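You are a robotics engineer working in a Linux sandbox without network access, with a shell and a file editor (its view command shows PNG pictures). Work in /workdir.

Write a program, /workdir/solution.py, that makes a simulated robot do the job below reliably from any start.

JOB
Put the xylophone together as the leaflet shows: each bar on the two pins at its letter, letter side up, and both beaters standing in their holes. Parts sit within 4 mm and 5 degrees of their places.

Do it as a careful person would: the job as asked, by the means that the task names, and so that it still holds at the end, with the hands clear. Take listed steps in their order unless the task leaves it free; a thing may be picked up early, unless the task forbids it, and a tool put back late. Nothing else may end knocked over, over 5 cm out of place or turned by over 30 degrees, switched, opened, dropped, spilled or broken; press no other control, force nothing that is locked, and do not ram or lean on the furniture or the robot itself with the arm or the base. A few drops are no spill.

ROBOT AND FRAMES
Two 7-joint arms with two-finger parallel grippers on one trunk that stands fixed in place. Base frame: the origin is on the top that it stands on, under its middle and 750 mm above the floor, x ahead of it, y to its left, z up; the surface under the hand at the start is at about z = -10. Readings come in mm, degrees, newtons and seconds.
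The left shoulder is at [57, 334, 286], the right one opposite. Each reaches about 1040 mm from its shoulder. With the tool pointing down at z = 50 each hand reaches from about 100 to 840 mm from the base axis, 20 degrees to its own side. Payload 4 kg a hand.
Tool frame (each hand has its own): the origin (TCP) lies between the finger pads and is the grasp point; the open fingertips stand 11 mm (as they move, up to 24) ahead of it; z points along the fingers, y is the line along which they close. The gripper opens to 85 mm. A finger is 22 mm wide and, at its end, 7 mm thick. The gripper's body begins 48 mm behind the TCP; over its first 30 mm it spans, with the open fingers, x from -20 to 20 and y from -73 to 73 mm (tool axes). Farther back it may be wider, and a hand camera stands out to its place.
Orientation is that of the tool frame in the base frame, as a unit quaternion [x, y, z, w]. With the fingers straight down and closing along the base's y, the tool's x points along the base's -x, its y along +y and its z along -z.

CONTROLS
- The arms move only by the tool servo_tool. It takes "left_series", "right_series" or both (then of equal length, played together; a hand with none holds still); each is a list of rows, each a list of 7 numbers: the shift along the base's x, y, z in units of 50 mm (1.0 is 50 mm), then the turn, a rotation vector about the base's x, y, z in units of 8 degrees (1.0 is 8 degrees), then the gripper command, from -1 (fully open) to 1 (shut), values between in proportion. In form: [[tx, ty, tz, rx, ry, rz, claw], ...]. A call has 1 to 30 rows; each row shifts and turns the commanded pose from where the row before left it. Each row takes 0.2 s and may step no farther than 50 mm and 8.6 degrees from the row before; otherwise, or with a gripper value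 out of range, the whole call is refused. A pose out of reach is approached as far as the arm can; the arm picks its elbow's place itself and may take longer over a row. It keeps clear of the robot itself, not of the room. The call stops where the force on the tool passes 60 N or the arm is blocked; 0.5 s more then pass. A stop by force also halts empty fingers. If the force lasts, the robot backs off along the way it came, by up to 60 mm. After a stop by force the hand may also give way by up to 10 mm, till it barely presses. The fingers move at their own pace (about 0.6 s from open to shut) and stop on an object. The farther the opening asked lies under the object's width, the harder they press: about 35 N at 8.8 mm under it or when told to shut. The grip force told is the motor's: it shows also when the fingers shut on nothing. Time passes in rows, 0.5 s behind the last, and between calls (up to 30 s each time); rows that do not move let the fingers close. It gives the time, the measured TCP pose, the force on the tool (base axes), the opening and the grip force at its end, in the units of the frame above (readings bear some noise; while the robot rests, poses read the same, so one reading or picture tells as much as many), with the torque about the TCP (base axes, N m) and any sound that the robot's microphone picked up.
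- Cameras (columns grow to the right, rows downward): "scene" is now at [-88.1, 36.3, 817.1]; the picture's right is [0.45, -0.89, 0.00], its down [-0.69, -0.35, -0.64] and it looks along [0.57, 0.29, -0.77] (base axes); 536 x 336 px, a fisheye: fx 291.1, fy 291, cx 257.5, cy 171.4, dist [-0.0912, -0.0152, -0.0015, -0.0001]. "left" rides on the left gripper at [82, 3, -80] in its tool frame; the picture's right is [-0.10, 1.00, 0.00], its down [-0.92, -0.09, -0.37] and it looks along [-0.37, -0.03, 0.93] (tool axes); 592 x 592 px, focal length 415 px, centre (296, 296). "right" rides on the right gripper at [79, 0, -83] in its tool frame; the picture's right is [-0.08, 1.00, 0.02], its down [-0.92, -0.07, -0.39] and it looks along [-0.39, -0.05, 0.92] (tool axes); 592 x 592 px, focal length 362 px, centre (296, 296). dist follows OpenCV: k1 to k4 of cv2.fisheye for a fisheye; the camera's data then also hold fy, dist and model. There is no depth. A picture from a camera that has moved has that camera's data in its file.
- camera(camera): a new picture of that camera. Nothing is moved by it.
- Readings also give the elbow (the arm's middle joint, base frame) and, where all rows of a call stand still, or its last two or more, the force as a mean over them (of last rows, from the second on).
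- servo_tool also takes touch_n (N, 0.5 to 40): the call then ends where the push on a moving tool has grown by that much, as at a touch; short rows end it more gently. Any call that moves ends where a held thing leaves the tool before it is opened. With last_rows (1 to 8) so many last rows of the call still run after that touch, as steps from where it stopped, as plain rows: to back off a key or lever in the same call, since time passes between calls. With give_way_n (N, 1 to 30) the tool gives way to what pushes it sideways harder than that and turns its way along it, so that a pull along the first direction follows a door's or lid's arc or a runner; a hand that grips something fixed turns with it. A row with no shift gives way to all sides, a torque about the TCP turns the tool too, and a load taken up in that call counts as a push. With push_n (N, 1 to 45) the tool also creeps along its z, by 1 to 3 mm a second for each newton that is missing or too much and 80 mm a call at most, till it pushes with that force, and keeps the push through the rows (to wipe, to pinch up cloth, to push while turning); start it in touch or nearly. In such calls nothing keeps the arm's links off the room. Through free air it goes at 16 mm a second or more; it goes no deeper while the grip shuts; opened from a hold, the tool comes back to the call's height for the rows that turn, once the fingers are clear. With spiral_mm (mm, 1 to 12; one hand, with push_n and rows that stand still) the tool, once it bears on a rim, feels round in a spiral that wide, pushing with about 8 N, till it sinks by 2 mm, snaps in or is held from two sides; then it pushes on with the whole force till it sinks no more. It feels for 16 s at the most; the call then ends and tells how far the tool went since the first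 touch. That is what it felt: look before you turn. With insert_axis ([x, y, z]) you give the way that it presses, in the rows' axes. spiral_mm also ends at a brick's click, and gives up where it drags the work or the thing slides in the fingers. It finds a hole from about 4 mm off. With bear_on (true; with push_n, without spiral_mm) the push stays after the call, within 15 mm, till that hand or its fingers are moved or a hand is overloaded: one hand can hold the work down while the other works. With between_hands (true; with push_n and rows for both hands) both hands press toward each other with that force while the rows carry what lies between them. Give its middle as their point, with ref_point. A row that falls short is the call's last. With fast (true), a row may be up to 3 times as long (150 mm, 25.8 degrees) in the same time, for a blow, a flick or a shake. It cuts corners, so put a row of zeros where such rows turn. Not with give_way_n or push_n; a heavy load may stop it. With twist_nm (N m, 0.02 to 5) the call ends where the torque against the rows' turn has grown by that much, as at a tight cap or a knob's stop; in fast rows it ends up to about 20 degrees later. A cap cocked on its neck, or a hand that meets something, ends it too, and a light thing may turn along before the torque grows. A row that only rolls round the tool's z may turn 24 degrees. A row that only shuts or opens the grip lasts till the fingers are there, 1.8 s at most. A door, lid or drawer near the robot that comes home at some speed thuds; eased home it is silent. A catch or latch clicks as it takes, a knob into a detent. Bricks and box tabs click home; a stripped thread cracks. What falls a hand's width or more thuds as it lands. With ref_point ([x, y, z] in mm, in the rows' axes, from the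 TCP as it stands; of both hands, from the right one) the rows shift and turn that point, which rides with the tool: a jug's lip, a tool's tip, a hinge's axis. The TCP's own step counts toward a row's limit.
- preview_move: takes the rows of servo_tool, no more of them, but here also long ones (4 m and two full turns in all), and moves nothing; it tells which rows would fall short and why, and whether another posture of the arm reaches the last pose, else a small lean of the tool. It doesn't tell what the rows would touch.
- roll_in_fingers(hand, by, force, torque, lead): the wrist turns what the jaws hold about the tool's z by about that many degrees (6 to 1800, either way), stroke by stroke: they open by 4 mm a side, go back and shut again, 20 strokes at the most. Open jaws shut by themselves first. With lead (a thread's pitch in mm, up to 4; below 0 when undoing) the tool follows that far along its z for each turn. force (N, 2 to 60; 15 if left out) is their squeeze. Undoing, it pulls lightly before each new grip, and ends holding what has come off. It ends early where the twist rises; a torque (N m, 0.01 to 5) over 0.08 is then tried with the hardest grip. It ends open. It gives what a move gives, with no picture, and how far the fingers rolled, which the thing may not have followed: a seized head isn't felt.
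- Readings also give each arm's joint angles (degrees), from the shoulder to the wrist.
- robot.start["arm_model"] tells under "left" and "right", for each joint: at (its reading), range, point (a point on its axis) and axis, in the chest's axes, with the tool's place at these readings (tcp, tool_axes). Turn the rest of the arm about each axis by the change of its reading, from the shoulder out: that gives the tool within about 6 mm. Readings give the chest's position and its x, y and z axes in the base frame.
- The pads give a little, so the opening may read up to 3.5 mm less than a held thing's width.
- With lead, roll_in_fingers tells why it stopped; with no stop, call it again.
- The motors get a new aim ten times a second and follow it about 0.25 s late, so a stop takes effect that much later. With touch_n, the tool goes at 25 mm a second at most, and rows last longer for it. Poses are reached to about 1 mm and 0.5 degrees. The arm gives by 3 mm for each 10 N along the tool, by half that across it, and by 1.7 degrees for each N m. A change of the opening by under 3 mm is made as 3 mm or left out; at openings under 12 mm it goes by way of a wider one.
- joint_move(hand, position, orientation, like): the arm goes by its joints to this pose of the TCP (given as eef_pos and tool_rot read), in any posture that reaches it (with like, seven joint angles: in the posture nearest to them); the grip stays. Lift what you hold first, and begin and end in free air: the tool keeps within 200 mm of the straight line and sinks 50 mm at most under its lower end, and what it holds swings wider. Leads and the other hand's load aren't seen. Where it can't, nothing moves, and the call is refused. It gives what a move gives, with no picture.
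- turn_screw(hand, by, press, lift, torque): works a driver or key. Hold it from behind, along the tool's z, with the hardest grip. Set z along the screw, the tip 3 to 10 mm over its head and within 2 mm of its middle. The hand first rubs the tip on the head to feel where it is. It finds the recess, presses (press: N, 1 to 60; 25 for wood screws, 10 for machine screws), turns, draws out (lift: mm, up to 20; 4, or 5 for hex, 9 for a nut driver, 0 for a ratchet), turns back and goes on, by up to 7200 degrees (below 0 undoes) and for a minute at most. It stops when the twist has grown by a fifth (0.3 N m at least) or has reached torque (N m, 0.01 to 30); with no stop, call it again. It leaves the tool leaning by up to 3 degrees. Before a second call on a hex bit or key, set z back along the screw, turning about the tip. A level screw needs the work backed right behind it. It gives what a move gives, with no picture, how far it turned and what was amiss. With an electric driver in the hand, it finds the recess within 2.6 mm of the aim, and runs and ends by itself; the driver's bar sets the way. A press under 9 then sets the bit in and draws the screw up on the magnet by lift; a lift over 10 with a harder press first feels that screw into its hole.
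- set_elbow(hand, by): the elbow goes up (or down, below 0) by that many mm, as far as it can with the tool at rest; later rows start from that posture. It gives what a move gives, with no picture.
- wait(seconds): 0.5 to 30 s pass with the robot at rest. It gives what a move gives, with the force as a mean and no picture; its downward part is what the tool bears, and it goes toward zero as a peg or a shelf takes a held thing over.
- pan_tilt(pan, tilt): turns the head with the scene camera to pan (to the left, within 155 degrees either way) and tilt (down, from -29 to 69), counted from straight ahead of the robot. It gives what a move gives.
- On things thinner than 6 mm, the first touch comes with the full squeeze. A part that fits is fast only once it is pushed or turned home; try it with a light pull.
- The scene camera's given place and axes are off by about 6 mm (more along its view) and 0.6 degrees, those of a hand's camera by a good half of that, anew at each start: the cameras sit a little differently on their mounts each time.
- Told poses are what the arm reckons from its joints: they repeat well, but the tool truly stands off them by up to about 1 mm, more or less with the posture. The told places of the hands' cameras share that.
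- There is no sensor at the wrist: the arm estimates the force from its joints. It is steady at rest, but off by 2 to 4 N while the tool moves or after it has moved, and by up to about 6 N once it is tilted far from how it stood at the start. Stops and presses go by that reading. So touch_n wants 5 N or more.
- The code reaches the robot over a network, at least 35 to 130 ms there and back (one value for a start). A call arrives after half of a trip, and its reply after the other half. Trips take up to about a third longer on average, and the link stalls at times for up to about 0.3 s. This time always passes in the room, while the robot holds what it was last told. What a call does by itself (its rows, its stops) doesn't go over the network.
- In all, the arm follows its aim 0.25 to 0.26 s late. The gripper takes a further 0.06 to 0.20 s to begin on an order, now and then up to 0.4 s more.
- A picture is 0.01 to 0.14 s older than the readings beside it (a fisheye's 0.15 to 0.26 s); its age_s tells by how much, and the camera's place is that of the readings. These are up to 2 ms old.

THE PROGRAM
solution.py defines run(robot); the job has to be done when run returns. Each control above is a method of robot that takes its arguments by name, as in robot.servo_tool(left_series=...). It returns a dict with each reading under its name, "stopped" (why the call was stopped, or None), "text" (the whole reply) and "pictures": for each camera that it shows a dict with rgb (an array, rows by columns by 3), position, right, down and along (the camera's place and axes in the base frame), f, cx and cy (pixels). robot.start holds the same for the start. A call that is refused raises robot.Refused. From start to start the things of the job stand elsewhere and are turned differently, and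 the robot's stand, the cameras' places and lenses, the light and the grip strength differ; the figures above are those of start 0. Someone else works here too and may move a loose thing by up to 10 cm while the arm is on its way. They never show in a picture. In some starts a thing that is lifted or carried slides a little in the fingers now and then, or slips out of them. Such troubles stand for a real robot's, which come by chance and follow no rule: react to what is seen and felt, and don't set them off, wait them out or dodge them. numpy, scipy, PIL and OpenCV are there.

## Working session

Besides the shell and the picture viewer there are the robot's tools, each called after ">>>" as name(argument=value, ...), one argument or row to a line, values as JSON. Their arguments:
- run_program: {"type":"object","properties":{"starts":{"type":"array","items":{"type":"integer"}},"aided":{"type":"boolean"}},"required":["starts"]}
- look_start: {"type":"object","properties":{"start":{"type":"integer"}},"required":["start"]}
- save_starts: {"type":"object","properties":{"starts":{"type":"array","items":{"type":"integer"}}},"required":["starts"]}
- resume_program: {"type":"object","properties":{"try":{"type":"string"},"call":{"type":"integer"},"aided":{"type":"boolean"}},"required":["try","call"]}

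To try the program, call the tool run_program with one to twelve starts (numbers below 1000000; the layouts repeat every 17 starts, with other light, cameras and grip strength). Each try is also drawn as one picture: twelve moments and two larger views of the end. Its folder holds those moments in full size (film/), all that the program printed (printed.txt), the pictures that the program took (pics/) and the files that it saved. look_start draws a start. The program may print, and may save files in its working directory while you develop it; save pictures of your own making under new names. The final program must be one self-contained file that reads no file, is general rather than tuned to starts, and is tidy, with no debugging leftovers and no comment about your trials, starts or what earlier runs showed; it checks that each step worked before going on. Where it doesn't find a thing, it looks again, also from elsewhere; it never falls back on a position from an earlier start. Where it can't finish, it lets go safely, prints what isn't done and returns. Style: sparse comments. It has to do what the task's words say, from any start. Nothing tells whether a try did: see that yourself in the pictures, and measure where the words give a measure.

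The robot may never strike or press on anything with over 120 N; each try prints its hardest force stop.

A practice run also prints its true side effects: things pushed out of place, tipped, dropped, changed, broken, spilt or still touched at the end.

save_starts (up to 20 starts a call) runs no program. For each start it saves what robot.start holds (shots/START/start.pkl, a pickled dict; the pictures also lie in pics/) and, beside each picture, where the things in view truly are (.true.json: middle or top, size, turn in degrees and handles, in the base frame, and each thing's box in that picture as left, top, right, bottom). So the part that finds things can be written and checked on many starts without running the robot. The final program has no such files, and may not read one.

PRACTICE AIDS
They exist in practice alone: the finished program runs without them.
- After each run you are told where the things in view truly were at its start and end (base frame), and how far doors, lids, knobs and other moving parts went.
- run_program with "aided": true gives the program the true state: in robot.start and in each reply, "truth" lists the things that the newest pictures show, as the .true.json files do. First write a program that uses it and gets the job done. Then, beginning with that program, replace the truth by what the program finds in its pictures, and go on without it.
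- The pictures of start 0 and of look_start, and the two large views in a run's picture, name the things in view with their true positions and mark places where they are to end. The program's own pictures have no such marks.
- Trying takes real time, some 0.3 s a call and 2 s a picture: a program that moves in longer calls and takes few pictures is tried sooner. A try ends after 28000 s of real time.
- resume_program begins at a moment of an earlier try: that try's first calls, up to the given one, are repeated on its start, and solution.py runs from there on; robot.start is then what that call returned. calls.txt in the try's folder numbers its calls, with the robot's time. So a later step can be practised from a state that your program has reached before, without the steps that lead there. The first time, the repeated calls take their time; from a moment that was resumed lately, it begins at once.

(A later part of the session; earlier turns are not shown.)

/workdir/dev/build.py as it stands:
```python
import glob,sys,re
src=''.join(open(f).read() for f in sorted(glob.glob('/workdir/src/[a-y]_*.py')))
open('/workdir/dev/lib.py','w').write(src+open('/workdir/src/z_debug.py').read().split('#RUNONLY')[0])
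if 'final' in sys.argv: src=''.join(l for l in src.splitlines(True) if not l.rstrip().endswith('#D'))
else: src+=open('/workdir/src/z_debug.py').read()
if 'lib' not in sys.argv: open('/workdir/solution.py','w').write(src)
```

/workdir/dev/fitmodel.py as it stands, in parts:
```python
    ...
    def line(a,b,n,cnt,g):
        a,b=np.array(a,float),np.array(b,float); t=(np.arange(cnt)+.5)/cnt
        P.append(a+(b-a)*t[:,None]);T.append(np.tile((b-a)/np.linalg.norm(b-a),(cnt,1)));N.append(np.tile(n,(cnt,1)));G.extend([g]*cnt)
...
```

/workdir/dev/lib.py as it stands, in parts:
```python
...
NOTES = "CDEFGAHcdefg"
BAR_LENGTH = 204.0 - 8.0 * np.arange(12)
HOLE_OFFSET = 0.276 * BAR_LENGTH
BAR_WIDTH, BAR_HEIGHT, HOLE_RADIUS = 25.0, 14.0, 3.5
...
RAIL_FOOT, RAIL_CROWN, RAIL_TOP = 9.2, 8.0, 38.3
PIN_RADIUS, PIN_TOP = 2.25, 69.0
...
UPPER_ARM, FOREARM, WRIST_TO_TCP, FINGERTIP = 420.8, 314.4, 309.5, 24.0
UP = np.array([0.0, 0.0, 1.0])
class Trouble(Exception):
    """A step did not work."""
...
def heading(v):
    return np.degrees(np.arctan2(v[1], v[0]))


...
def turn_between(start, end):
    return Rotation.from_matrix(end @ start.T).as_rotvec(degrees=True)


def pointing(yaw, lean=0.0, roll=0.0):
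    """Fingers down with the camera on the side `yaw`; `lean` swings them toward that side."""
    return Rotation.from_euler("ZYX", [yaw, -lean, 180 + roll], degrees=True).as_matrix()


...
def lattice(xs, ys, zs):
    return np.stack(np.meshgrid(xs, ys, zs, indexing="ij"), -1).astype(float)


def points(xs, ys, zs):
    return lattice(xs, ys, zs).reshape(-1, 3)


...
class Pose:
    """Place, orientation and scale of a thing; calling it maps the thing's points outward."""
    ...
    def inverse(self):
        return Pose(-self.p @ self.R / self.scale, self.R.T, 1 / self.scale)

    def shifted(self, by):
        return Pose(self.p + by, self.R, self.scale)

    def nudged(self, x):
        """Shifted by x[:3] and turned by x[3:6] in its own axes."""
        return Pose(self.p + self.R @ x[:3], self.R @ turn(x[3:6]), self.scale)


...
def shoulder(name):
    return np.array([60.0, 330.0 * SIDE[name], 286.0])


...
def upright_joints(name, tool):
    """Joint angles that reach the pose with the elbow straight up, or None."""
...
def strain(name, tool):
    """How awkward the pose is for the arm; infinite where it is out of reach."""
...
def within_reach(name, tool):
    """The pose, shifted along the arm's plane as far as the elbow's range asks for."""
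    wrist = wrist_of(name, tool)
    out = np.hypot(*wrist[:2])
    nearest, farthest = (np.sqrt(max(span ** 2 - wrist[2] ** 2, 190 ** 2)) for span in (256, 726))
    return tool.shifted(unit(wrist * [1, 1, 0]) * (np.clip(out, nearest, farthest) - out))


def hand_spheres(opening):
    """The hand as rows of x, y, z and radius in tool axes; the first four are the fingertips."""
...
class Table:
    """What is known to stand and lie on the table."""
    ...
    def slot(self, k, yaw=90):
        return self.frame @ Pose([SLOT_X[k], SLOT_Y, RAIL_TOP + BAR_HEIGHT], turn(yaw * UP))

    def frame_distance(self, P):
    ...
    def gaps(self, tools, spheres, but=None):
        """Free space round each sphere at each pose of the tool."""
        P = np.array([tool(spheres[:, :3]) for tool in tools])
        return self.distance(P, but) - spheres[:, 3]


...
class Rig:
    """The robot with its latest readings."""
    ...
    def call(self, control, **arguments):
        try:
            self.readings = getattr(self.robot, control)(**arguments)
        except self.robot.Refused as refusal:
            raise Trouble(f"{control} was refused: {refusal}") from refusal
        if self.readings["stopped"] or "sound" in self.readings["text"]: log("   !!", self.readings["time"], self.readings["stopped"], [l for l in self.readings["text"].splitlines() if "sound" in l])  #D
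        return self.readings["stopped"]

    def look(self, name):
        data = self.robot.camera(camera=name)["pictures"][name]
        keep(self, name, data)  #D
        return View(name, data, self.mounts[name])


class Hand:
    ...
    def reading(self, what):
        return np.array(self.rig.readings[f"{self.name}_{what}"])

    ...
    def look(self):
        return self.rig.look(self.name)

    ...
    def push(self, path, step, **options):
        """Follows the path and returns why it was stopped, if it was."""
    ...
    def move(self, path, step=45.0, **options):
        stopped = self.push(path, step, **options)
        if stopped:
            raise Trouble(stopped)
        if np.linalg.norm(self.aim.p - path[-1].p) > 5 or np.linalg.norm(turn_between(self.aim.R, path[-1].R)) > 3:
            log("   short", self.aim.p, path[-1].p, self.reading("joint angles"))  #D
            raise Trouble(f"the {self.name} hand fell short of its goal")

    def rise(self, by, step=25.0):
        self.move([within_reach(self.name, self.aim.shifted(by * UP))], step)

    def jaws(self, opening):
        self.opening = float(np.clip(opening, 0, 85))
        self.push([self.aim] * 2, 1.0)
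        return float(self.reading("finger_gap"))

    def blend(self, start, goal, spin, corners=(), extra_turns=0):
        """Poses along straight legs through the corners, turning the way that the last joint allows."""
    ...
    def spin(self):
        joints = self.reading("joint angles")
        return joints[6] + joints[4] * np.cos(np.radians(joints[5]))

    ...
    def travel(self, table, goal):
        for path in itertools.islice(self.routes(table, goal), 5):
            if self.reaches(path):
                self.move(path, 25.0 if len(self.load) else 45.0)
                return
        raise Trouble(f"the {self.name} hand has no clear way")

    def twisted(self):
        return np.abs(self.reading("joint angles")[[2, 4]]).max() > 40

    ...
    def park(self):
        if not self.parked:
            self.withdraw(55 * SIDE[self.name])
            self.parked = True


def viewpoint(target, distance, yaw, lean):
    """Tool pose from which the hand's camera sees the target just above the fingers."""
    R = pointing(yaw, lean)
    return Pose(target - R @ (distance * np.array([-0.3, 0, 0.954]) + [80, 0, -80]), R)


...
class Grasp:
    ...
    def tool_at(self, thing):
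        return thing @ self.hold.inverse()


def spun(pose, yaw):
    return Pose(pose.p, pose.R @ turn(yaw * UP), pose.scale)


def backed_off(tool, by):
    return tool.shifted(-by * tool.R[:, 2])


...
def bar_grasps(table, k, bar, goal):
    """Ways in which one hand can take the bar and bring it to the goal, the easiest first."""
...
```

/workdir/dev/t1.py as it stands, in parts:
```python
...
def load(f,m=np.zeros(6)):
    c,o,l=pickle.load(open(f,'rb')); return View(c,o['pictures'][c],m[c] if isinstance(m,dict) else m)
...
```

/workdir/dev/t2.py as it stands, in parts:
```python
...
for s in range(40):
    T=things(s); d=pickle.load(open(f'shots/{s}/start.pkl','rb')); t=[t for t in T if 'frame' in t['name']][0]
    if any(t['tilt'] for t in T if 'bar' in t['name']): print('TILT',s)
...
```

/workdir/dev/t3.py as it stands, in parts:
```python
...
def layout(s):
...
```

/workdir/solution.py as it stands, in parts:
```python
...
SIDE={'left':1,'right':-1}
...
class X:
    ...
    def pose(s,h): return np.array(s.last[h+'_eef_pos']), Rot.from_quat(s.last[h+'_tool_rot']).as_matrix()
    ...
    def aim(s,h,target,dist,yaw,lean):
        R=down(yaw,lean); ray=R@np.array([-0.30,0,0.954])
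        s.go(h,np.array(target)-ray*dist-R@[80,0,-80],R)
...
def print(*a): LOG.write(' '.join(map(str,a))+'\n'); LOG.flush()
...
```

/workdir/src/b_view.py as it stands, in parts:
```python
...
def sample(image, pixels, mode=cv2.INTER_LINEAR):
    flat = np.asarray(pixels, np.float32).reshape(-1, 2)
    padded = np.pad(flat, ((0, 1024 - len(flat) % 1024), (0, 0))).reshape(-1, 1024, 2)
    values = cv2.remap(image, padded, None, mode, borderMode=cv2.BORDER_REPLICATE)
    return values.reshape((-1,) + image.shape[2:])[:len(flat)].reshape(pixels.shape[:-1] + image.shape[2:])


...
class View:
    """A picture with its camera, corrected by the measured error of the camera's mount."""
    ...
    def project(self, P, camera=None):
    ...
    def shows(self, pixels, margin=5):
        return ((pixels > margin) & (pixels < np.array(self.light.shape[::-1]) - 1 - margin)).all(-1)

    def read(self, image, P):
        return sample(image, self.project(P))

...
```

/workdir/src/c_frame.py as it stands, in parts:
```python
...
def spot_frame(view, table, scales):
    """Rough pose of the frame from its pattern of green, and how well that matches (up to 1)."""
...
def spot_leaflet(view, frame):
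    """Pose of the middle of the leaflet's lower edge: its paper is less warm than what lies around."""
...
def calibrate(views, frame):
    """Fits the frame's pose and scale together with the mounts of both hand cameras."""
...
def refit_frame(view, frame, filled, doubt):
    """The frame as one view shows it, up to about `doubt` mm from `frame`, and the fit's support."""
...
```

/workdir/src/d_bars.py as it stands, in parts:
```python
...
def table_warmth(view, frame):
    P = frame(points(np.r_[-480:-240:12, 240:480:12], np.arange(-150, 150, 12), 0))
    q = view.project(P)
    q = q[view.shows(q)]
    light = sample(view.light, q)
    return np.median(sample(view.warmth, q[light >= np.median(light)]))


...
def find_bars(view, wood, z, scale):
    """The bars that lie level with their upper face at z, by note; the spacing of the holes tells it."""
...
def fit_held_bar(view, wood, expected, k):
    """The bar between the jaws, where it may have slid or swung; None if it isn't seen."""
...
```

View /workdir/start0/pics/000_scene.png

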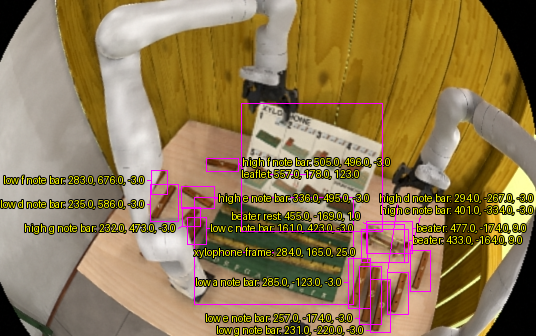

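View /workdir/dev/lay0.png

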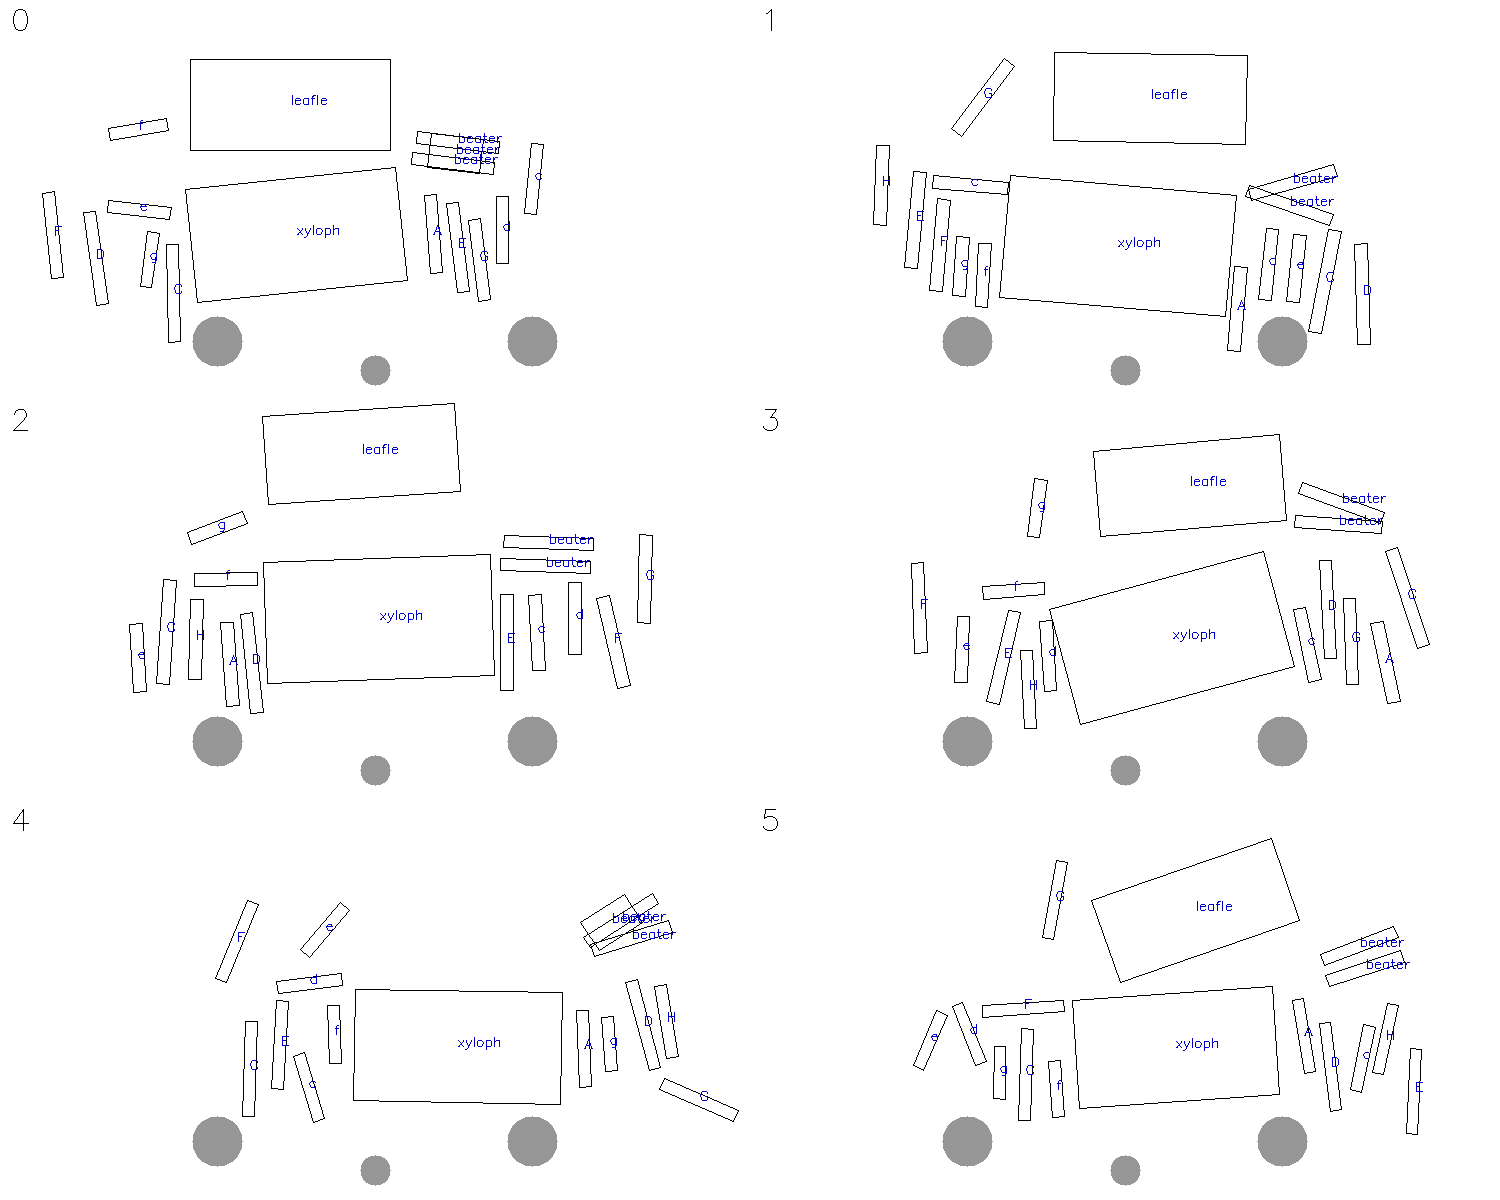

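```bash
cd /workdir && cat > src/z_debug.py <<'EOF'

np.set_printoptions(precision=2,suppress=True,linewidth=200)
def log(*a): print(*a)
#RUNONLY
import pickle, time, traceback
_LOG=open('log.txt','w'); _N=[0]
def log(*a): _LOG.write(' '.join(f'{x:.2f}' if isinstance(x,float) else str(x) for x in a)+'\n'); _LOG.flush()
def keep(rig,name,data):
    pickle.dump((name,{'pictures':{name:data}},{k:v for k,v in rig.readings.items() if k!='pictures'}),open(f'v{_N[0]:03d}.pkl','wb'))
    log(f'  [v{_N[0]:03d} {name} t={rig.readings["time"]:.0f}]'); _N[0]+=1
def note(**k): pickle.dump(k,open('cal.pk','wb'))
_run=run
def run(robot):
    try: _run(robot)
    except Exception: log(traceback.format_exc()); raise
    log('cpu',time.process_time())
EOF
cat > src/i_job.py <<'EOF'
# ---------------------------------------------------------------- the job

class Job:
    def __init__(self, robot):
        self.rig = Rig(robot)
        self.hands = {name: Hand(self.rig, name) for name in SIDE}
        self.table, self.wood = None, {}

    def use(self, name):
        """The named hand, once the other is out of its way."""
        for hand in self.hands.values():
            if hand.name != name or hand.twisted():
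                hand.park()
        return self.hands.get(name)

    def glance(self, pan):
        self.rig.call("pan_tilt", pan=float(pan), tilt=55)
        return self.rig.look("scene")

    def overview(self, z, scales):
        """Rough poses of the frame and the leaflet, from the head."""
        self.use(None)
        for pan in (0, 25, -25):
            _, frame = spot_frame(self.glance(pan), z, scales)
            view = self.glance(heading(frame.p + [400, 0, 0]) + pan / 3)
            score, frame = spot_frame(view, z, scales)
            seen, leaflet = spot_leaflet(view, frame)
            log("overview", score, frame.p, heading(frame.R[:, 0]), frame.scale, seen, leaflet([0, 96, 0]))  #D
            if score > 0.7 and seen > 0.5:
                return frame, leaflet
        raise Trouble("the frame and the leaflet were not found")

    def lookouts(self, name):
        y, side = self.table.frame.p[1], SIDE[name]
        return [within_reach(name, Pose([x, y + side * out, 380], pointing(0, lean)))
                for x, out, lean in ((470, 380, 22), (330, 400, 5))]

    def view_from(self, hand, tool):
        hand.travel(self.table, within_reach(hand.name, tool))
        return hand.look()

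    def measure(self):
        """Finds the frame exactly, calibrates the hands' cameras on it and notes what lies around."""
        rough, leaflet = self.overview(-5, (0.88, 1.12))
        self.table = Table(rough, leaflet)
        around, views = [], []
        for name, side in SIDE.items():
            hand = self.use(name)
            around += [self.view_from(hand, tool) for tool in self.lookouts(name)]
            toward = heading(rough.p - shoulder(name))
            for swing, lean, distance in ((80, 25, 330), (0, -12, 330), (0, 5, 400), (-80, 25, 330)):
                for farther in (0, 60, 120):
                    tool = within_reach(name, viewpoint(rough(30 * UP), distance + farther, toward + side * swing, lean))
                    if np.isfinite(strain(name, tool)) and self.table.gaps([tool], hand_spheres(85)).min() > 30:
                        views.append(self.view_from(hand, tool))
                        break
        frame, mounts, support = calibrate(views, rough)
        log("calibrated", len(views), frame.p, heading(frame.R[:, 0]), round(frame.scale * 100, 2), mounts, support)  #D
        if support < 70:
            raise Trouble("the frame could not be measured")
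        self.rig.mounts.update(mounts)
        self.table = Table(frame, leaflet.shifted(frame.p - rough.p))
        for view in around:
            view.camera = view.told.nudged(mounts[view.name])
            self.wood[view.name] = table_warmth(view, frame) + 0.22
        note(frame=(frame.p, frame.R, frame.scale), mounts=self.rig.mounts, wood=self.wood, leaflet=(self.table.leaflet.p, leaflet.R, leaflet.scale))  #D
        for view in around:
            self.notice(view)

    def notice(self, view):
        """Notes the bars that the view shows lying on the table, and returns them."""
        frame = self.table.frame
        bars = find_bars(view, self.wood[view.name], frame(BAR_HEIGHT * UP)[2], frame.scale)
        bars = {k: bar for k, bar in bars.items() if k not in self.table.seated
                and self.table.frame_distance(np.linspace(bar.p, view.camera.p, 100)).min() > 0}
        log("   sees", " ".join(f"{NOTES[k]}({b.dbg[0]:.1f}" + (f",moved {np.linalg.norm(b.p - self.table.loose[k].p):.1f})" if k in self.table.loose else ")") for k, b in sorted(bars.items())))  #D
        self.table.loose.update(bars)
        return bars

    def search(self, k):
        for name in SIDE:
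            for tool in self.lookouts(name):
                if k in self.notice(self.view_from(self.use(name), tool)):
                    return
        raise Trouble("it was not found")

    def approach_bar(self, k, goal):
        """Brings a hand over the bar, as it lies now, and returns the hand and its grasp."""
        table = self.table
        for _ in range(4):
            if k not in table.loose:
                self.search(k)
            bar = table.loose[k]
            grasps = bar_grasps(table, k, bar, goal)
            if not grasps:
                raise Trouble("no hand can take it")
            grasp = grasps[0]
            log("  ", grasp.dbg)  #D
            hand = self.use(grasp.name)
            hand.opening = grasp.opening
            seen = self.notice(self.view_from(hand, backed_off(grasp.tool_at(spun(bar, grasp.taken)), 70)))
            if k not in seen:
                del table.loose[k]
            elif np.linalg.norm(seen[k].p - bar.p) < 6 and abs(seen[k].R[:, 0] @ bar.R[:, 1]) < 0.08:
                table.loose[k] = spun(seen[k], 0 if seen[k].R[:, 0] @ bar.R[:, 0] > 0 else 180)
                return hand, grasp
        raise Trouble("it does not stay where it was seen")

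    def take_bar(self, k, goal):
        hand, grasp = self.approach_bar(k, goal)
        bar = self.table.loose.pop(k)
        tool = grasp.tool_at(spun(bar, grasp.taken))
        hand.move([backed_off(tool, 45), backed_off(tool, 20)], 20.0)
        hand.move([tool], 5.0, touch_n=10)
        gap = hand.jaws(0)
        log("   gap", gap, BAR_WIDTH * bar.scale, hand.reading("wrist_force"), hand.reading("joint angles"))  #D
        if abs(gap + 1.5 - BAR_WIDTH * bar.scale) > 3.5:
            raise Trouble("the jaws missed it")
        grasp.hold = hand.pose().inverse() @ spun(bar, grasp.taken)
        along = np.linspace(-0.5, 0.5, 11) * (BAR_LENGTH[k] - 14)
        hand.load = np.c_[grasp.hold(points(along, [-6, 6], -7)), np.full(22, 8.0)]
        hand.rise(30, 10.0)
        return hand, grasp

    def line_up(self, hand, grasp, k, height):
        """Holds the bar over its pins; the bar and the frame are measured in the same picture."""
        table = self.table
        for _ in range(5):
            view, tool = hand.look(), hand.pose()
            bar = fit_held_bar(view, self.wood[hand.name], tool @ grasp.hold, k)
            if bar is None:
                raise Trouble("it is not seen in the jaws")
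            frame, support = refit_frame(view, table.frame, table.seated | {k}, 3)
            log("   frame", table.frame.inverse()(frame.p), turn_between(table.frame.R, frame.R)[2], support)  #D
            if support < 40:
                raise Trouble("the frame is not where it was")
            table.frame, grasp.hold = Pose([*frame.p[:2], table.frame.p[2]], frame.R, frame.scale), tool.inverse() @ bar
            goal = table.slot(k, 90 + grasp.put).shifted(height * UP)
            holes = points([-HOLE_OFFSET[k], HOLE_OFFSET[k]], 0, -BAR_HEIGHT)
            error = goal(holes) - bar(holes)
            log("   error", (error @ goal.R).ravel())  #D
            if (np.abs(error) < [0.7, 0.7, 2.0]).all():
                return
            hand.move([grasp.tool_at(goal)], 10.0)
        raise Trouble("it could not be lined up with its pins")

    def mount_bar(self, k):
        table = self.table
        hand, grasp = self.take_bar(k, table.slot(k))
        pin = (PIN_TOP - RAIL_TOP) * table.frame.scale
        hover = grasp.tool_at(table.slot(k, 90 + grasp.put)).shifted((pin + 18) * UP)
        hand.travel(table, hover)
        hand.rise(-8)
        self.line_up(hand, grasp, k, pin + 10)
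        seat = grasp.tool_at(table.slot(k, 90 + grasp.put))
        tips = seat(points([-11, 11], 0, FINGERTIP))[:, 2].min()
        short = 1.0 + (table.slot(k).p[2] - tips if {k - 1, k + 1} & table.seated else 0)
        stopped = hand.push([seat.shifted(short * UP)], 4.0, touch_n=8)
        log("   down", stopped, hand.pose().p - seat.p, short, hand.reading("wrist_force"))  #D
        if hand.pose().p[2] - seat.p[2] > pin - 8:
            raise Trouble("it did not go onto its pins")
        hand.jaws(BAR_WIDTH * table.frame.scale + 8)
        hand.load = hand.load[:0]
        hand.rise(70)
        hand.look()
        table.seated.add(k)

    def recover(self):
        for hand in self.hands.values():
            if not hand.parked:
                hand.rise(60)


def run(robot):
    job = Job(robot)
    job.measure()
    for k in range(12):
        log("BAR", NOTES[k])  #D
        try:
            job.mount_bar(k)
        except Trouble as trouble:
            print(NOTES[k], trouble)
            log("TROUBLE", trouble)  #D
            job.recover()
            if any(len(hand.load) for hand in job.hands.values()):
                for hand in job.hands.values():
                    hand.look()
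                job.rig.look("scene")
                return
    job.use(None)
EOF
python3 dev/build.py && python3 -c "import ast;ast.parse(open('solution.py').read())"
```

```text
(no output)
```

>>> run_program(
  starts=[0],
)

```text
start 0: the program crashed; ended at 50 s after 38 calls; force stops 0; side effects: none; picture: runs/008_start0/film.png
truly, at the start (base frame, mm): xylophone frame middle [284.0, 165.0, 25.0], turned -84.0 degrees; low c note bar middle [161.0, 423.0, -3.0], turned 91.0 degrees; low d note bar middle [235.0, 586.0, -3.0], turned 98.0 degrees; low e note bar middle [257.0, -174.0, -3.0], turned -83.0 degrees; low f note bar middle [283.0, 676.0, -3.0], turned -84.0 degrees; low g note bar middle [231.0, -220.0, -3.0], turned 97.0 degrees; low a note bar middle [285.0, -123.0, -3.0], turned 94.0 degrees; high c note bar middle [401.0, -334.0, -3.0], turned 84.0 degrees; high d note bar middle [294.0, -267.0, -3.0], turned 90.0 degrees; high e note bar middle [336.0, 495.0, -3.0], turned -6.0 degrees; high f note bar middle [505.0, 496.0, -3.0], turned -170.0 degrees; high g note bar middle [232.0, 473.0, -3.0], turned -98.0 degrees; beater middle [433.0, -164.0, 9.0], turned -7.0 degrees; beater middle [477.0, -174.0, 9.0], turned -7.0 degrees; beater rest middle [455.0, -169.0, 1.0], turned -97.0 degrees; leaflet middle [557.0, 178.0, 123.0], turned -90.0 degrees
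truly, at the end (base frame, mm): xylophone frame middle [284.0, 165.0, 25.0], turned -84.0 degrees; low c note bar middle [161.0, 423.0, -3.0], turned 91.0 degrees; low d note bar middle [235.0, 586.0, -3.0], turned 98.0 degrees; low e note bar middle [257.0, -174.0, -3.0], turned -83.0 degrees; low f note bar middle [283.0, 676.0, -3.0], turned -84.0 degrees; low g note bar middle [231.0, -220.0, -3.0], turned 97.0 degrees; low a note bar middle [285.0, -123.0, -3.0], turned 94.0 degrees; high c note bar middle [401.0, -334.0, -3.0], turned 84.0 degrees; high d note bar middle [294.0, -267.0, -3.0], turned 90.0 degrees; high e note bar middle [336.0, 495.0, -3.0], turned -6.0 degrees; high f note bar middle [505.0, 496.0, -3.0], turned -170.0 degrees; high g note bar middle [232.0, 473.0, -3.0], turned -98.0 degrees; beater middle [433.0, -164.0, 9.0], turned -7.0 degrees; beater middle [477.0, -174.0, 9.0], turned -7.0 degrees; beater rest middle [455.0, -169.0, 1.0], turned -97.0 degrees
Traceback (most recent call last):
  File "solution.py", line 1008, in run
    try: _run(robot)
         ~~~~^^^^^^^
  File "solution.py", line 980, in run
    job.measure()
    ~~~~~~~~~~~^^
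  File "solution.py", line 859, in measure
    views.append(self.view_from(hand, tool))
                 ~~~~~~~~~~~~~~^^^^^^^^^^^^
  File "solution.py", line 843, in view_from
    hand.travel(self.table, within_reach(hand.name, tool))
    ~~~~~~~~~~~^^^^^^^^^^^^^^^^^^^^^^^^^^^^^^^^^^^^^^^^^^^
  File "solution.py", line 720, in travel
    raise Trouble(f"the {self.name} hand has no clear way")
<run_path>.Trouble: the right hand has no clear way
```

```bash
cd /workdir && cat runs/008_start0/log.txt; cat > dev/js.py <<'EOF'
import sys,pickle
for f in sys.argv[1:]:
    c,o,l=pickle.load(open(f,'rb'))
    if c!='scene': print(f[-8:],c,l[c+'_eef_pos'],l[c+'_joint angles'],l[c+'_finger_gap'])
EOF
python3 dev/js.py runs/008_start0/v*.pkl
```

```text
  [v000 scene t=19]
  [v001 scene t=20]
overview 0.97 [269.77 158.    -5.  ] -84.08 0.95 0.89 [535.98 167.28  -5.  ]
  [v002 left t=24]
  [v003 left t=26]
  [v004 left t=30]
  [v005 left t=32]
  [v006 left t=36]
  [v007 right t=47]
  [v008 right t=50]
   preview 14 right hand would fall short: row 12, 13 (row 12: joint 6 at its end (1 is at the shoulder); short by 16.0 mm and 3.0 degrees; another posture of the arm reaches the last pose)
   preview 15 right hand would fall short: row 13, 14 (row 13: joint 6 at its end (1 is at the shoulder); short by 13.0 mm and 3.0 degrees; another posture of the arm reaches the last pose)
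   preview 14 right hand would fall short: row 12, 13 (row 12: joint 6 at its end (1 is at the shoulder); short by 20.0 mm and 5.0 degrees; another posture of the arm reaches the last pose)
   preview 15 right hand would fall short: row 13, 14 (row 13: joint 6 at its end (1 is at the shoulder); short by 19.0 mm and 4.0 degrees; another posture of the arm reaches the last pose)
   preview 14 right hand would fall short: row 11, 12, 13, 14 (row 11: joint 6 at its end (1 is at the shoulder); short by 22.0 mm and 4.0 degrees; another posture of the arm reaches the last pose)
Traceback (most recent call last):
  File "solution.py", line 1008, in run
    try: _run(robot)
         ~~~~^^^^^^^
  File "solution.py", line 980, in run
    job.measure()
    ~~~~~~~~~~~^^
  File "solution.py", line 859, in measure
    views.append(self.view_from(hand, tool))
                 ~~~~~~~~~~~~~~^^^^^^^^^^^^
  File "solution.py", line 843, in view_from
    hand.travel(self.table, within_reach(hand.name, tool))
    ~~~~~~~~~~~^^^^^^^^^^^^^^^^^^^^^^^^^^^^^^^^^^^^^^^^^^^
  File "solution.py", line 720, in travel
    raise Trouble(f"the {self.name} hand has no clear way")
<run_path>.Trouble: the right hand has no clear way

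v002.pkl left [469.9, 538.0, 379.6] [-56.9, 7.9, -24.8, 89.5, -9.4, 65.1, 35.5] 85.1
v003.pkl left [329.0, 557.9, 379.8] [-61.1, 3.3, -18.9, 90.2, -2.2, 83.1, 42.5] 85.1
v004.pkl left [321.2, 115.1, 248.5] [-1.2, 27.9, -59.5, 97.9, 20.4, 80.3, -24.0] 85.1
v005.pkl left [279.6, 149.5, 326.9] [-25.7, -11.1, -52.3, 108.3, -10.3, 73.6, 15.5] 85.1
v006.pkl left [309.5, 229.8, 243.5] [-14.3, 8.1, -13.0, 116.7, -20.8, 69.9, 130.4] 85.1
v007.pkl right [470.0, -222.5, 380.8] [-16.6, 1.6, -37.5, 95.8, 10.0, 62.7, -23.5] 85.1
v008.pkl right [329.9, -241.8, 379.7] [-18.6, -8.2, -31.6, 99.4, -3.0, 82.7, -12.8] 85.1
```

```bash
cd /workdir && python3 dev/build.py && cat >> solution.py <<'EOF'
def run(robot):
    job=Job(robot); job.use(None)
    h=job.hands['right']
    def st(t): log(t,job.rig.readings['time'],h.reading('joint angles'),h.reading('elbow'),h.pose().p-h.aim.p,upright_joints('right',h.pose()))
    st('park')
    for goal in [Pose([330,-240,380],pointing(0,5)),Pose([330,-60,320],pointing(0,15)),Pose([330,130,260],pointing(-14,15)),Pose([300,-500,150],pointing(-60,0)),Pose([300,0,150],pointing(20,0)),Pose([250,-400,100],pointing(-20,25)),Pose([300,200,120],pointing(0,0))]:
        path=h.blend(h.aim,goal,h.spin())
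        for i in range(0,len(path),4):
            h.push(path[i:i+4],45); st('  go')
        job.rig.call('set_elbow',hand='right',by=150); st('elbow'); log(job.rig.readings['text'].splitlines()[0][:200])
EOF
```

```text
(no output)
```

>>> run_program(
  starts=[0],
  aided=true,
)

```text
start 0: the program ran to its end; ended at 62 s after 37 calls; force stops 1, the hardest at 60 N; side effects: none; picture: runs/009_start0/film.png
truly, at the start (base frame, mm): xylophone frame middle [284.0, 165.0, 25.0], turned -84.0 degrees; low c note bar middle [161.0, 423.0, -3.0], turned 91.0 degrees; low d note bar middle [235.0, 586.0, -3.0], turned 98.0 degrees; low e note bar middle [257.0, -174.0, -3.0], turned -83.0 degrees; low f note bar middle [283.0, 676.0, -3.0], turned -84.0 degrees; low g note bar middle [231.0, -220.0, -3.0], turned 97.0 degrees; low a note bar middle [285.0, -123.0, -3.0], turned 94.0 degrees; high c note bar middle [401.0, -334.0, -3.0], turned 84.0 degrees; high d note bar middle [294.0, -267.0, -3.0], turned 90.0 degrees; high e note bar middle [336.0, 495.0, -3.0], turned -6.0 degrees; high f note bar middle [505.0, 496.0, -3.0], turned -170.0 degrees; high g note bar middle [232.0, 473.0, -3.0], turned -98.0 degrees; beater middle [433.0, -164.0, 9.0], turned -7.0 degrees; beater middle [477.0, -174.0, 9.0], turned -7.0 degrees; beater rest middle [455.0, -169.0, 1.0], turned -97.0 degrees; leaflet middle [557.0, 178.0, 123.0], turned -90.0 degrees
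truly, at the end (base frame, mm): xylophone frame middle [284.0, 165.0, 25.0], turned -84.0 degrees; low c note bar middle [161.0, 423.0, -3.0], turned 91.0 degrees; low d note bar middle [235.0, 586.0, -3.0], turned 98.0 degrees; low e note bar middle [257.0, -174.0, -3.0], turned -83.0 degrees; low f note bar middle [283.0, 676.0, -3.0], turned -84.0 degrees; low g note bar middle [231.0, -220.0, -3.0], turned 97.0 degrees; low a note bar middle [285.0, -123.0, -3.0], turned 94.0 degrees; high c note bar middle [401.0, -334.0, -3.0], turned 84.0 degrees; high d note bar middle [294.0, -267.0, -3.0], turned 90.0 degrees; high e note bar middle [336.0, 495.0, -3.0], turned -6.0 degrees; high f note bar middle [505.0, 496.0, -3.0], turned -170.0 degrees; high g note bar middle [232.0, 473.0, -3.0], turned -98.0 degrees; beater middle [433.0, -164.0, 9.0], turned -7.0 degrees; beater middle [477.0, -174.0, 9.0], turned -7.0 degrees; leaflet middle [557.0, 178.0, 123.0], turned -90.0 degrees; beater rest middle [455.0, -169.0, 1.0], turned -97.0 degrees
```

```bash
cd /workdir && cat $(ls -d runs/* | tail -1)/log.txt | cut -c1-150
```

```text
park 17.40 [-46.2  -3.6   8.   89.8   0.4  93.6  -0.8] [  38.  -315.   705.7] [0. 0. 0.] [-54.67  -3.34   0.    89.6   -0.05  93.64  -0.47]
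  go 18.90 [-40.  -11.7  -5.8  98.7  -0.9  91.   -2.3] [  -9.  -279.   698.1] [ 0.02  0.33 -0.23] [-31.67 -11.73   0.    98.86   0.38  91.01  -4.93]
  go 20.40 [-27.  -12.5 -23.4 101.2  -4.4  86.6  -7.7] [ -26.  -293.1  696. ] [ 0.22 -0.01  0.11] [  5.51 -11.68   0.   101.83   1.18  86.34 -17.38]
  go 22.10 [-20.9  -8.2 -33.4  99.2  -3.5  82.9 -12.3] [  -2.1 -313.   702. ] [ 0.56 -0.84  0.21] [ 19.99  -7.4    0.   100.07   1.7   82.7  -20.25]
elbow 23.00 [-20.8  -8.2 -33.3  99.2  -3.5  82.8 -11.8] [  -2.1 -313.   702. ] [ 0.66 -0.74  0.21] [ 19.98  -7.39   0.   100.06   1.68  82.69 -19.78]
time: 23.0
  go 24.60 [-12.3  -2.4 -51.9 102.1   5.3  71.  -41. ] [  36.  -333.1  706.2] [-0.28 -0.04 -0.1 ] [ 43.12  -2.67   0.   103.4    7.83  71.42 -45.  ]
  go 25.80 [  6.    8.4 -54.9 100.9  21.5  67.9 -67.1] [ 117.  -332.   702.9] [ 0.35  0.28 -0.14] [ 54.88   3.86   0.   102.24  13.47  65.68 -59.33]
elbow 26.60 [  5.8   8.2 -54.9 101.   21.3  67.8 -66.8] [ 114.9 -332.   702.9] [ 0.35 -0.22 -0.04] [ 54.83   3.8    0.   102.28  13.46  65.68 -59.28]
time: 26.6
  go 28.40 [ 32.2  27.  -48.7  87.5  36.1  75.9 -95.4] [ 222.  -236.9  663. ] [ 0.1  -0.38 -0.19] [ 64.14  19.6    0.    88.86  15.35  67.77 -77.83]
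  go 29.50 [  45.1   37.1  -42.6   74.6   39.7   80.9 -103.8] [ 242.  -157.9  624. ] [-0.21 -0.21 -0.28] [ 68.21  30.75   0.    75.73  15.71  72.18 -8
elbow 31.00 [ 53.7  33.  -24.9  75.2  29.2  75.9 -96.5] [ 199.  -150.9  640. ] [-0.01 -0.81  0.02] [ 68.08  30.62   0.    75.87  15.57  72.07 -86.74]
time: 31.0
  go 33.10 [ 44.2  21.9 -23.9  95.6  23.3  65.7 -98.6] [ 175.1 -226.9  677.1] [-0.16  0.46  0.22] [ 61.61  19.88   0.    96.3   13.95  63.03 -90.02]
  go 34.50 [ 28.7   8.9 -19.5 117.   14.6  53.9 -89.3] [ 118.  -304.8  701.9] [ 0.07 -0.16 -0.3 ] [ 46.15   7.84   0.   117.74  10.97  53.08 -85.4 ]
  go 35.90 [ 10.    1.   -6.9 130.9   6.4  45.5 -65.3] [  68. -334.  707.] [-0.18 -0.22 -0.55] [ 17.12   0.85   0.   131.19   6.25  45.39 -65.5 ]
  go 37.30 [-10.9   5.6  10.7 132.1  -0.2  41.  -32.9] [ 101.  -343.1  704.1] [-0.15 -0.07 -0.23] [-20.53   5.87   0.   131.84   1.29  41.01 -35.04]
   !! 38.50 stopped in row 2 (right hand): the force on the tool passed its limit at 60 N (the readings are from after the stop); the commanded pose i
  go 38.50 [-20.3  11.1  15.7 128.2  -4.4  41.  -20.9] [ 135.9 -364.1  698. ] [0. 0. 0.] [-33.56  11.23   0.   127.81   0.15  40.72 -26.4 ]
elbow 39.40 [-20.3  11.1  15.6 128.2  -4.5  40.9 -20.7] [ 134.9 -364.   697.9] [0.1 0.4 0.2] [-33.61  11.2    0.   127.81  -0.02  40.77 -26.12]
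time: 39.4
  go 41.60 [ -6.2   6.1   6.  134.4  -1.1  39.5 -28.5] [ 105.1 -340.   704.1] [ 0.2  -0.19  0.36] [-11.18   6.34   0.   134.23  -0.03  39.55 -30.17]
  go 43.00 [ 14.9   8.8  -9.3 131.6   2.2  39.9 -42.4] [ 122.  -319.3  702. ] [-0.4   0.31 -0.09] [ 23.32   8.45   0.   131.89  -0.19  39.86 -39.86]
  go 44.40 [ 32.4  19.5 -17.9 117.3   8.6  44.6 -47.6] [ 180.  -260.9  682.9] [-0.44 -0.46 -0.26] [ 46.82  18.23   0.   117.81   0.24  44.12 -38.97]
  go 45.40 [ 38.9  26.2 -20.5 106.7  11.8  49.3 -45.1] [ 207.3 -218.9  664.1] [ 0.35 -0.56 -0.14] [ 53.85  24.47   0.   107.36   0.    48.33 -33.82]
elbow 46.20 [ 38.7  26.  -20.5 106.9  11.6  49.1 -45.1] [ 206.1 -220.   664.9] [ 0.15 -0.56  0.86] [ 53.81  24.23   0.   107.55  -0.11  48.15 -33.7 ]
time: 46.2
  go 48.50 [ 35.3  14.3 -15.  128.9  14.4  33.  -52.3] [ 146.9 -276.   694.1] [0.02 0.12 0.69] [ 48.29  13.46   0.   129.35   7.68  32.29 -45.42]
  go 50.00 [ 35.5  11.2   2.1 142.8  35.6  16.3 -72.3] [ 130.1 -287.1  699. ] [-0.38  0.49  0.03] [ 34.08  11.29   0.   142.85  37.39  16.54 -74.65]
  go 52.20 [  6.6  22.2  35.9 143.4  65.1 -16.6 -62.8] [ 222.  -318.2  673.8] [-0.75 -0.22  0.28] [-21.36  20.02   0.   142.58   7.79  -7.46  -6.28]
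elbow 53.60 [ -2.3  20.7  23.8 143.1  53.3 -12.  -51.7] [ 211.1 -342.   678.9] [0.45 0.38 0.48] [-20.81  20.04   0.   142.46   4.15  -7.35  -3.24]
time: 53.6
  go 55.00 [ 20.9  17.1  19.9 143.   39.1   1.7 -58.1] [ 179.1 -290.9  687.1] [0.63 0.42 0.89] [   5.1    16.89    0.    142.51   80.69    7.71 -100.8
  go 57.10 [ 41.9  17.6   9.  135.1  24.6  18.4 -68. ] [ 159.  -249.   686.8] [-0.01 -0.94  0.21] [ 34.78  17.73   0.   134.78  32.26  19.91 -76.19]
  go 58.70 [ 51.9  25.9  -0.9 115.4  14.   35.1 -71.1] [ 177. -189.  664.] [-0.38 -0.3   0.15] [ 52.89  25.89   0.   115.46  13.47  34.97 -70.83]
  go 60.00 [ 57.6  38.7  -7.8  88.4   9.8  52.6 -71.9] [ 204.9 -110.9  615.2] [ 0.43 -0.29  0.45] [ 62.45  38.32   0.    88.58   3.58  52.14 -66.92]
  go 61.00 [ 60.8  47.   -9.3  71.1   7.6  62.7 -70.9] [214.9 -64.9 573.8] [ 0.28 -0.21 -0.21] [ 65.58  46.45   0.    71.36  -0.01  62.44 -65.81]
elbow 61.90 [ 60.7  46.7  -9.4  71.5   7.6  62.3 -70.8] [215.  -66.1 574.8] [ 0.08 -0.71  0.49] [ 65.53  46.2    0.    71.76  -0.12  62.09 -65.71]
time: 61.9
```

View /workdir/runs/009_start0/film.png

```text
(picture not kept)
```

```bash
cd /workdir && cat > dev/t5.py <<'EOF'
import sys; sys.path.insert(0,'dev')
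from t3 import *
ims=[]
for s in range(17):
    F,B,Lf=layout(s); d=pickle.load(open(f'shots/{s}/start.pkl','rb'))['pictures']['scene']; v=View('scene',d,np.zeros(6))
    P=lattice(np.arange(900,-150,-5.),F.p[1]+np.arange(800,-800,-5.),F.p[2])[:,:,0]; q=v.project(P)
    im=(sample(v.rgb,q)*v.shows(q,0)[...,None]).astype(np.uint8)[:,:,::-1].copy()
    for y in (600,-600): cv2.line(im,(int((800-y)/5),0),(int((800-y)/5),210),(255,0,0))
    cv2.line(im,(0,40),(320,40),(255,0,0)); cv2.putText(im,f'{s} {F.p[1]:.0f}',(5,15),0,.5,(255,0,255)); ims.append(im)
ims+=[ims[0]*0]*3
cv2.imwrite('dev/m.png',np.vstack([np.hstack(ims[i:i+4]) for i in range(0,20,4)]))
EOF
python3 dev/t5.py
```

```text
(no output)
```

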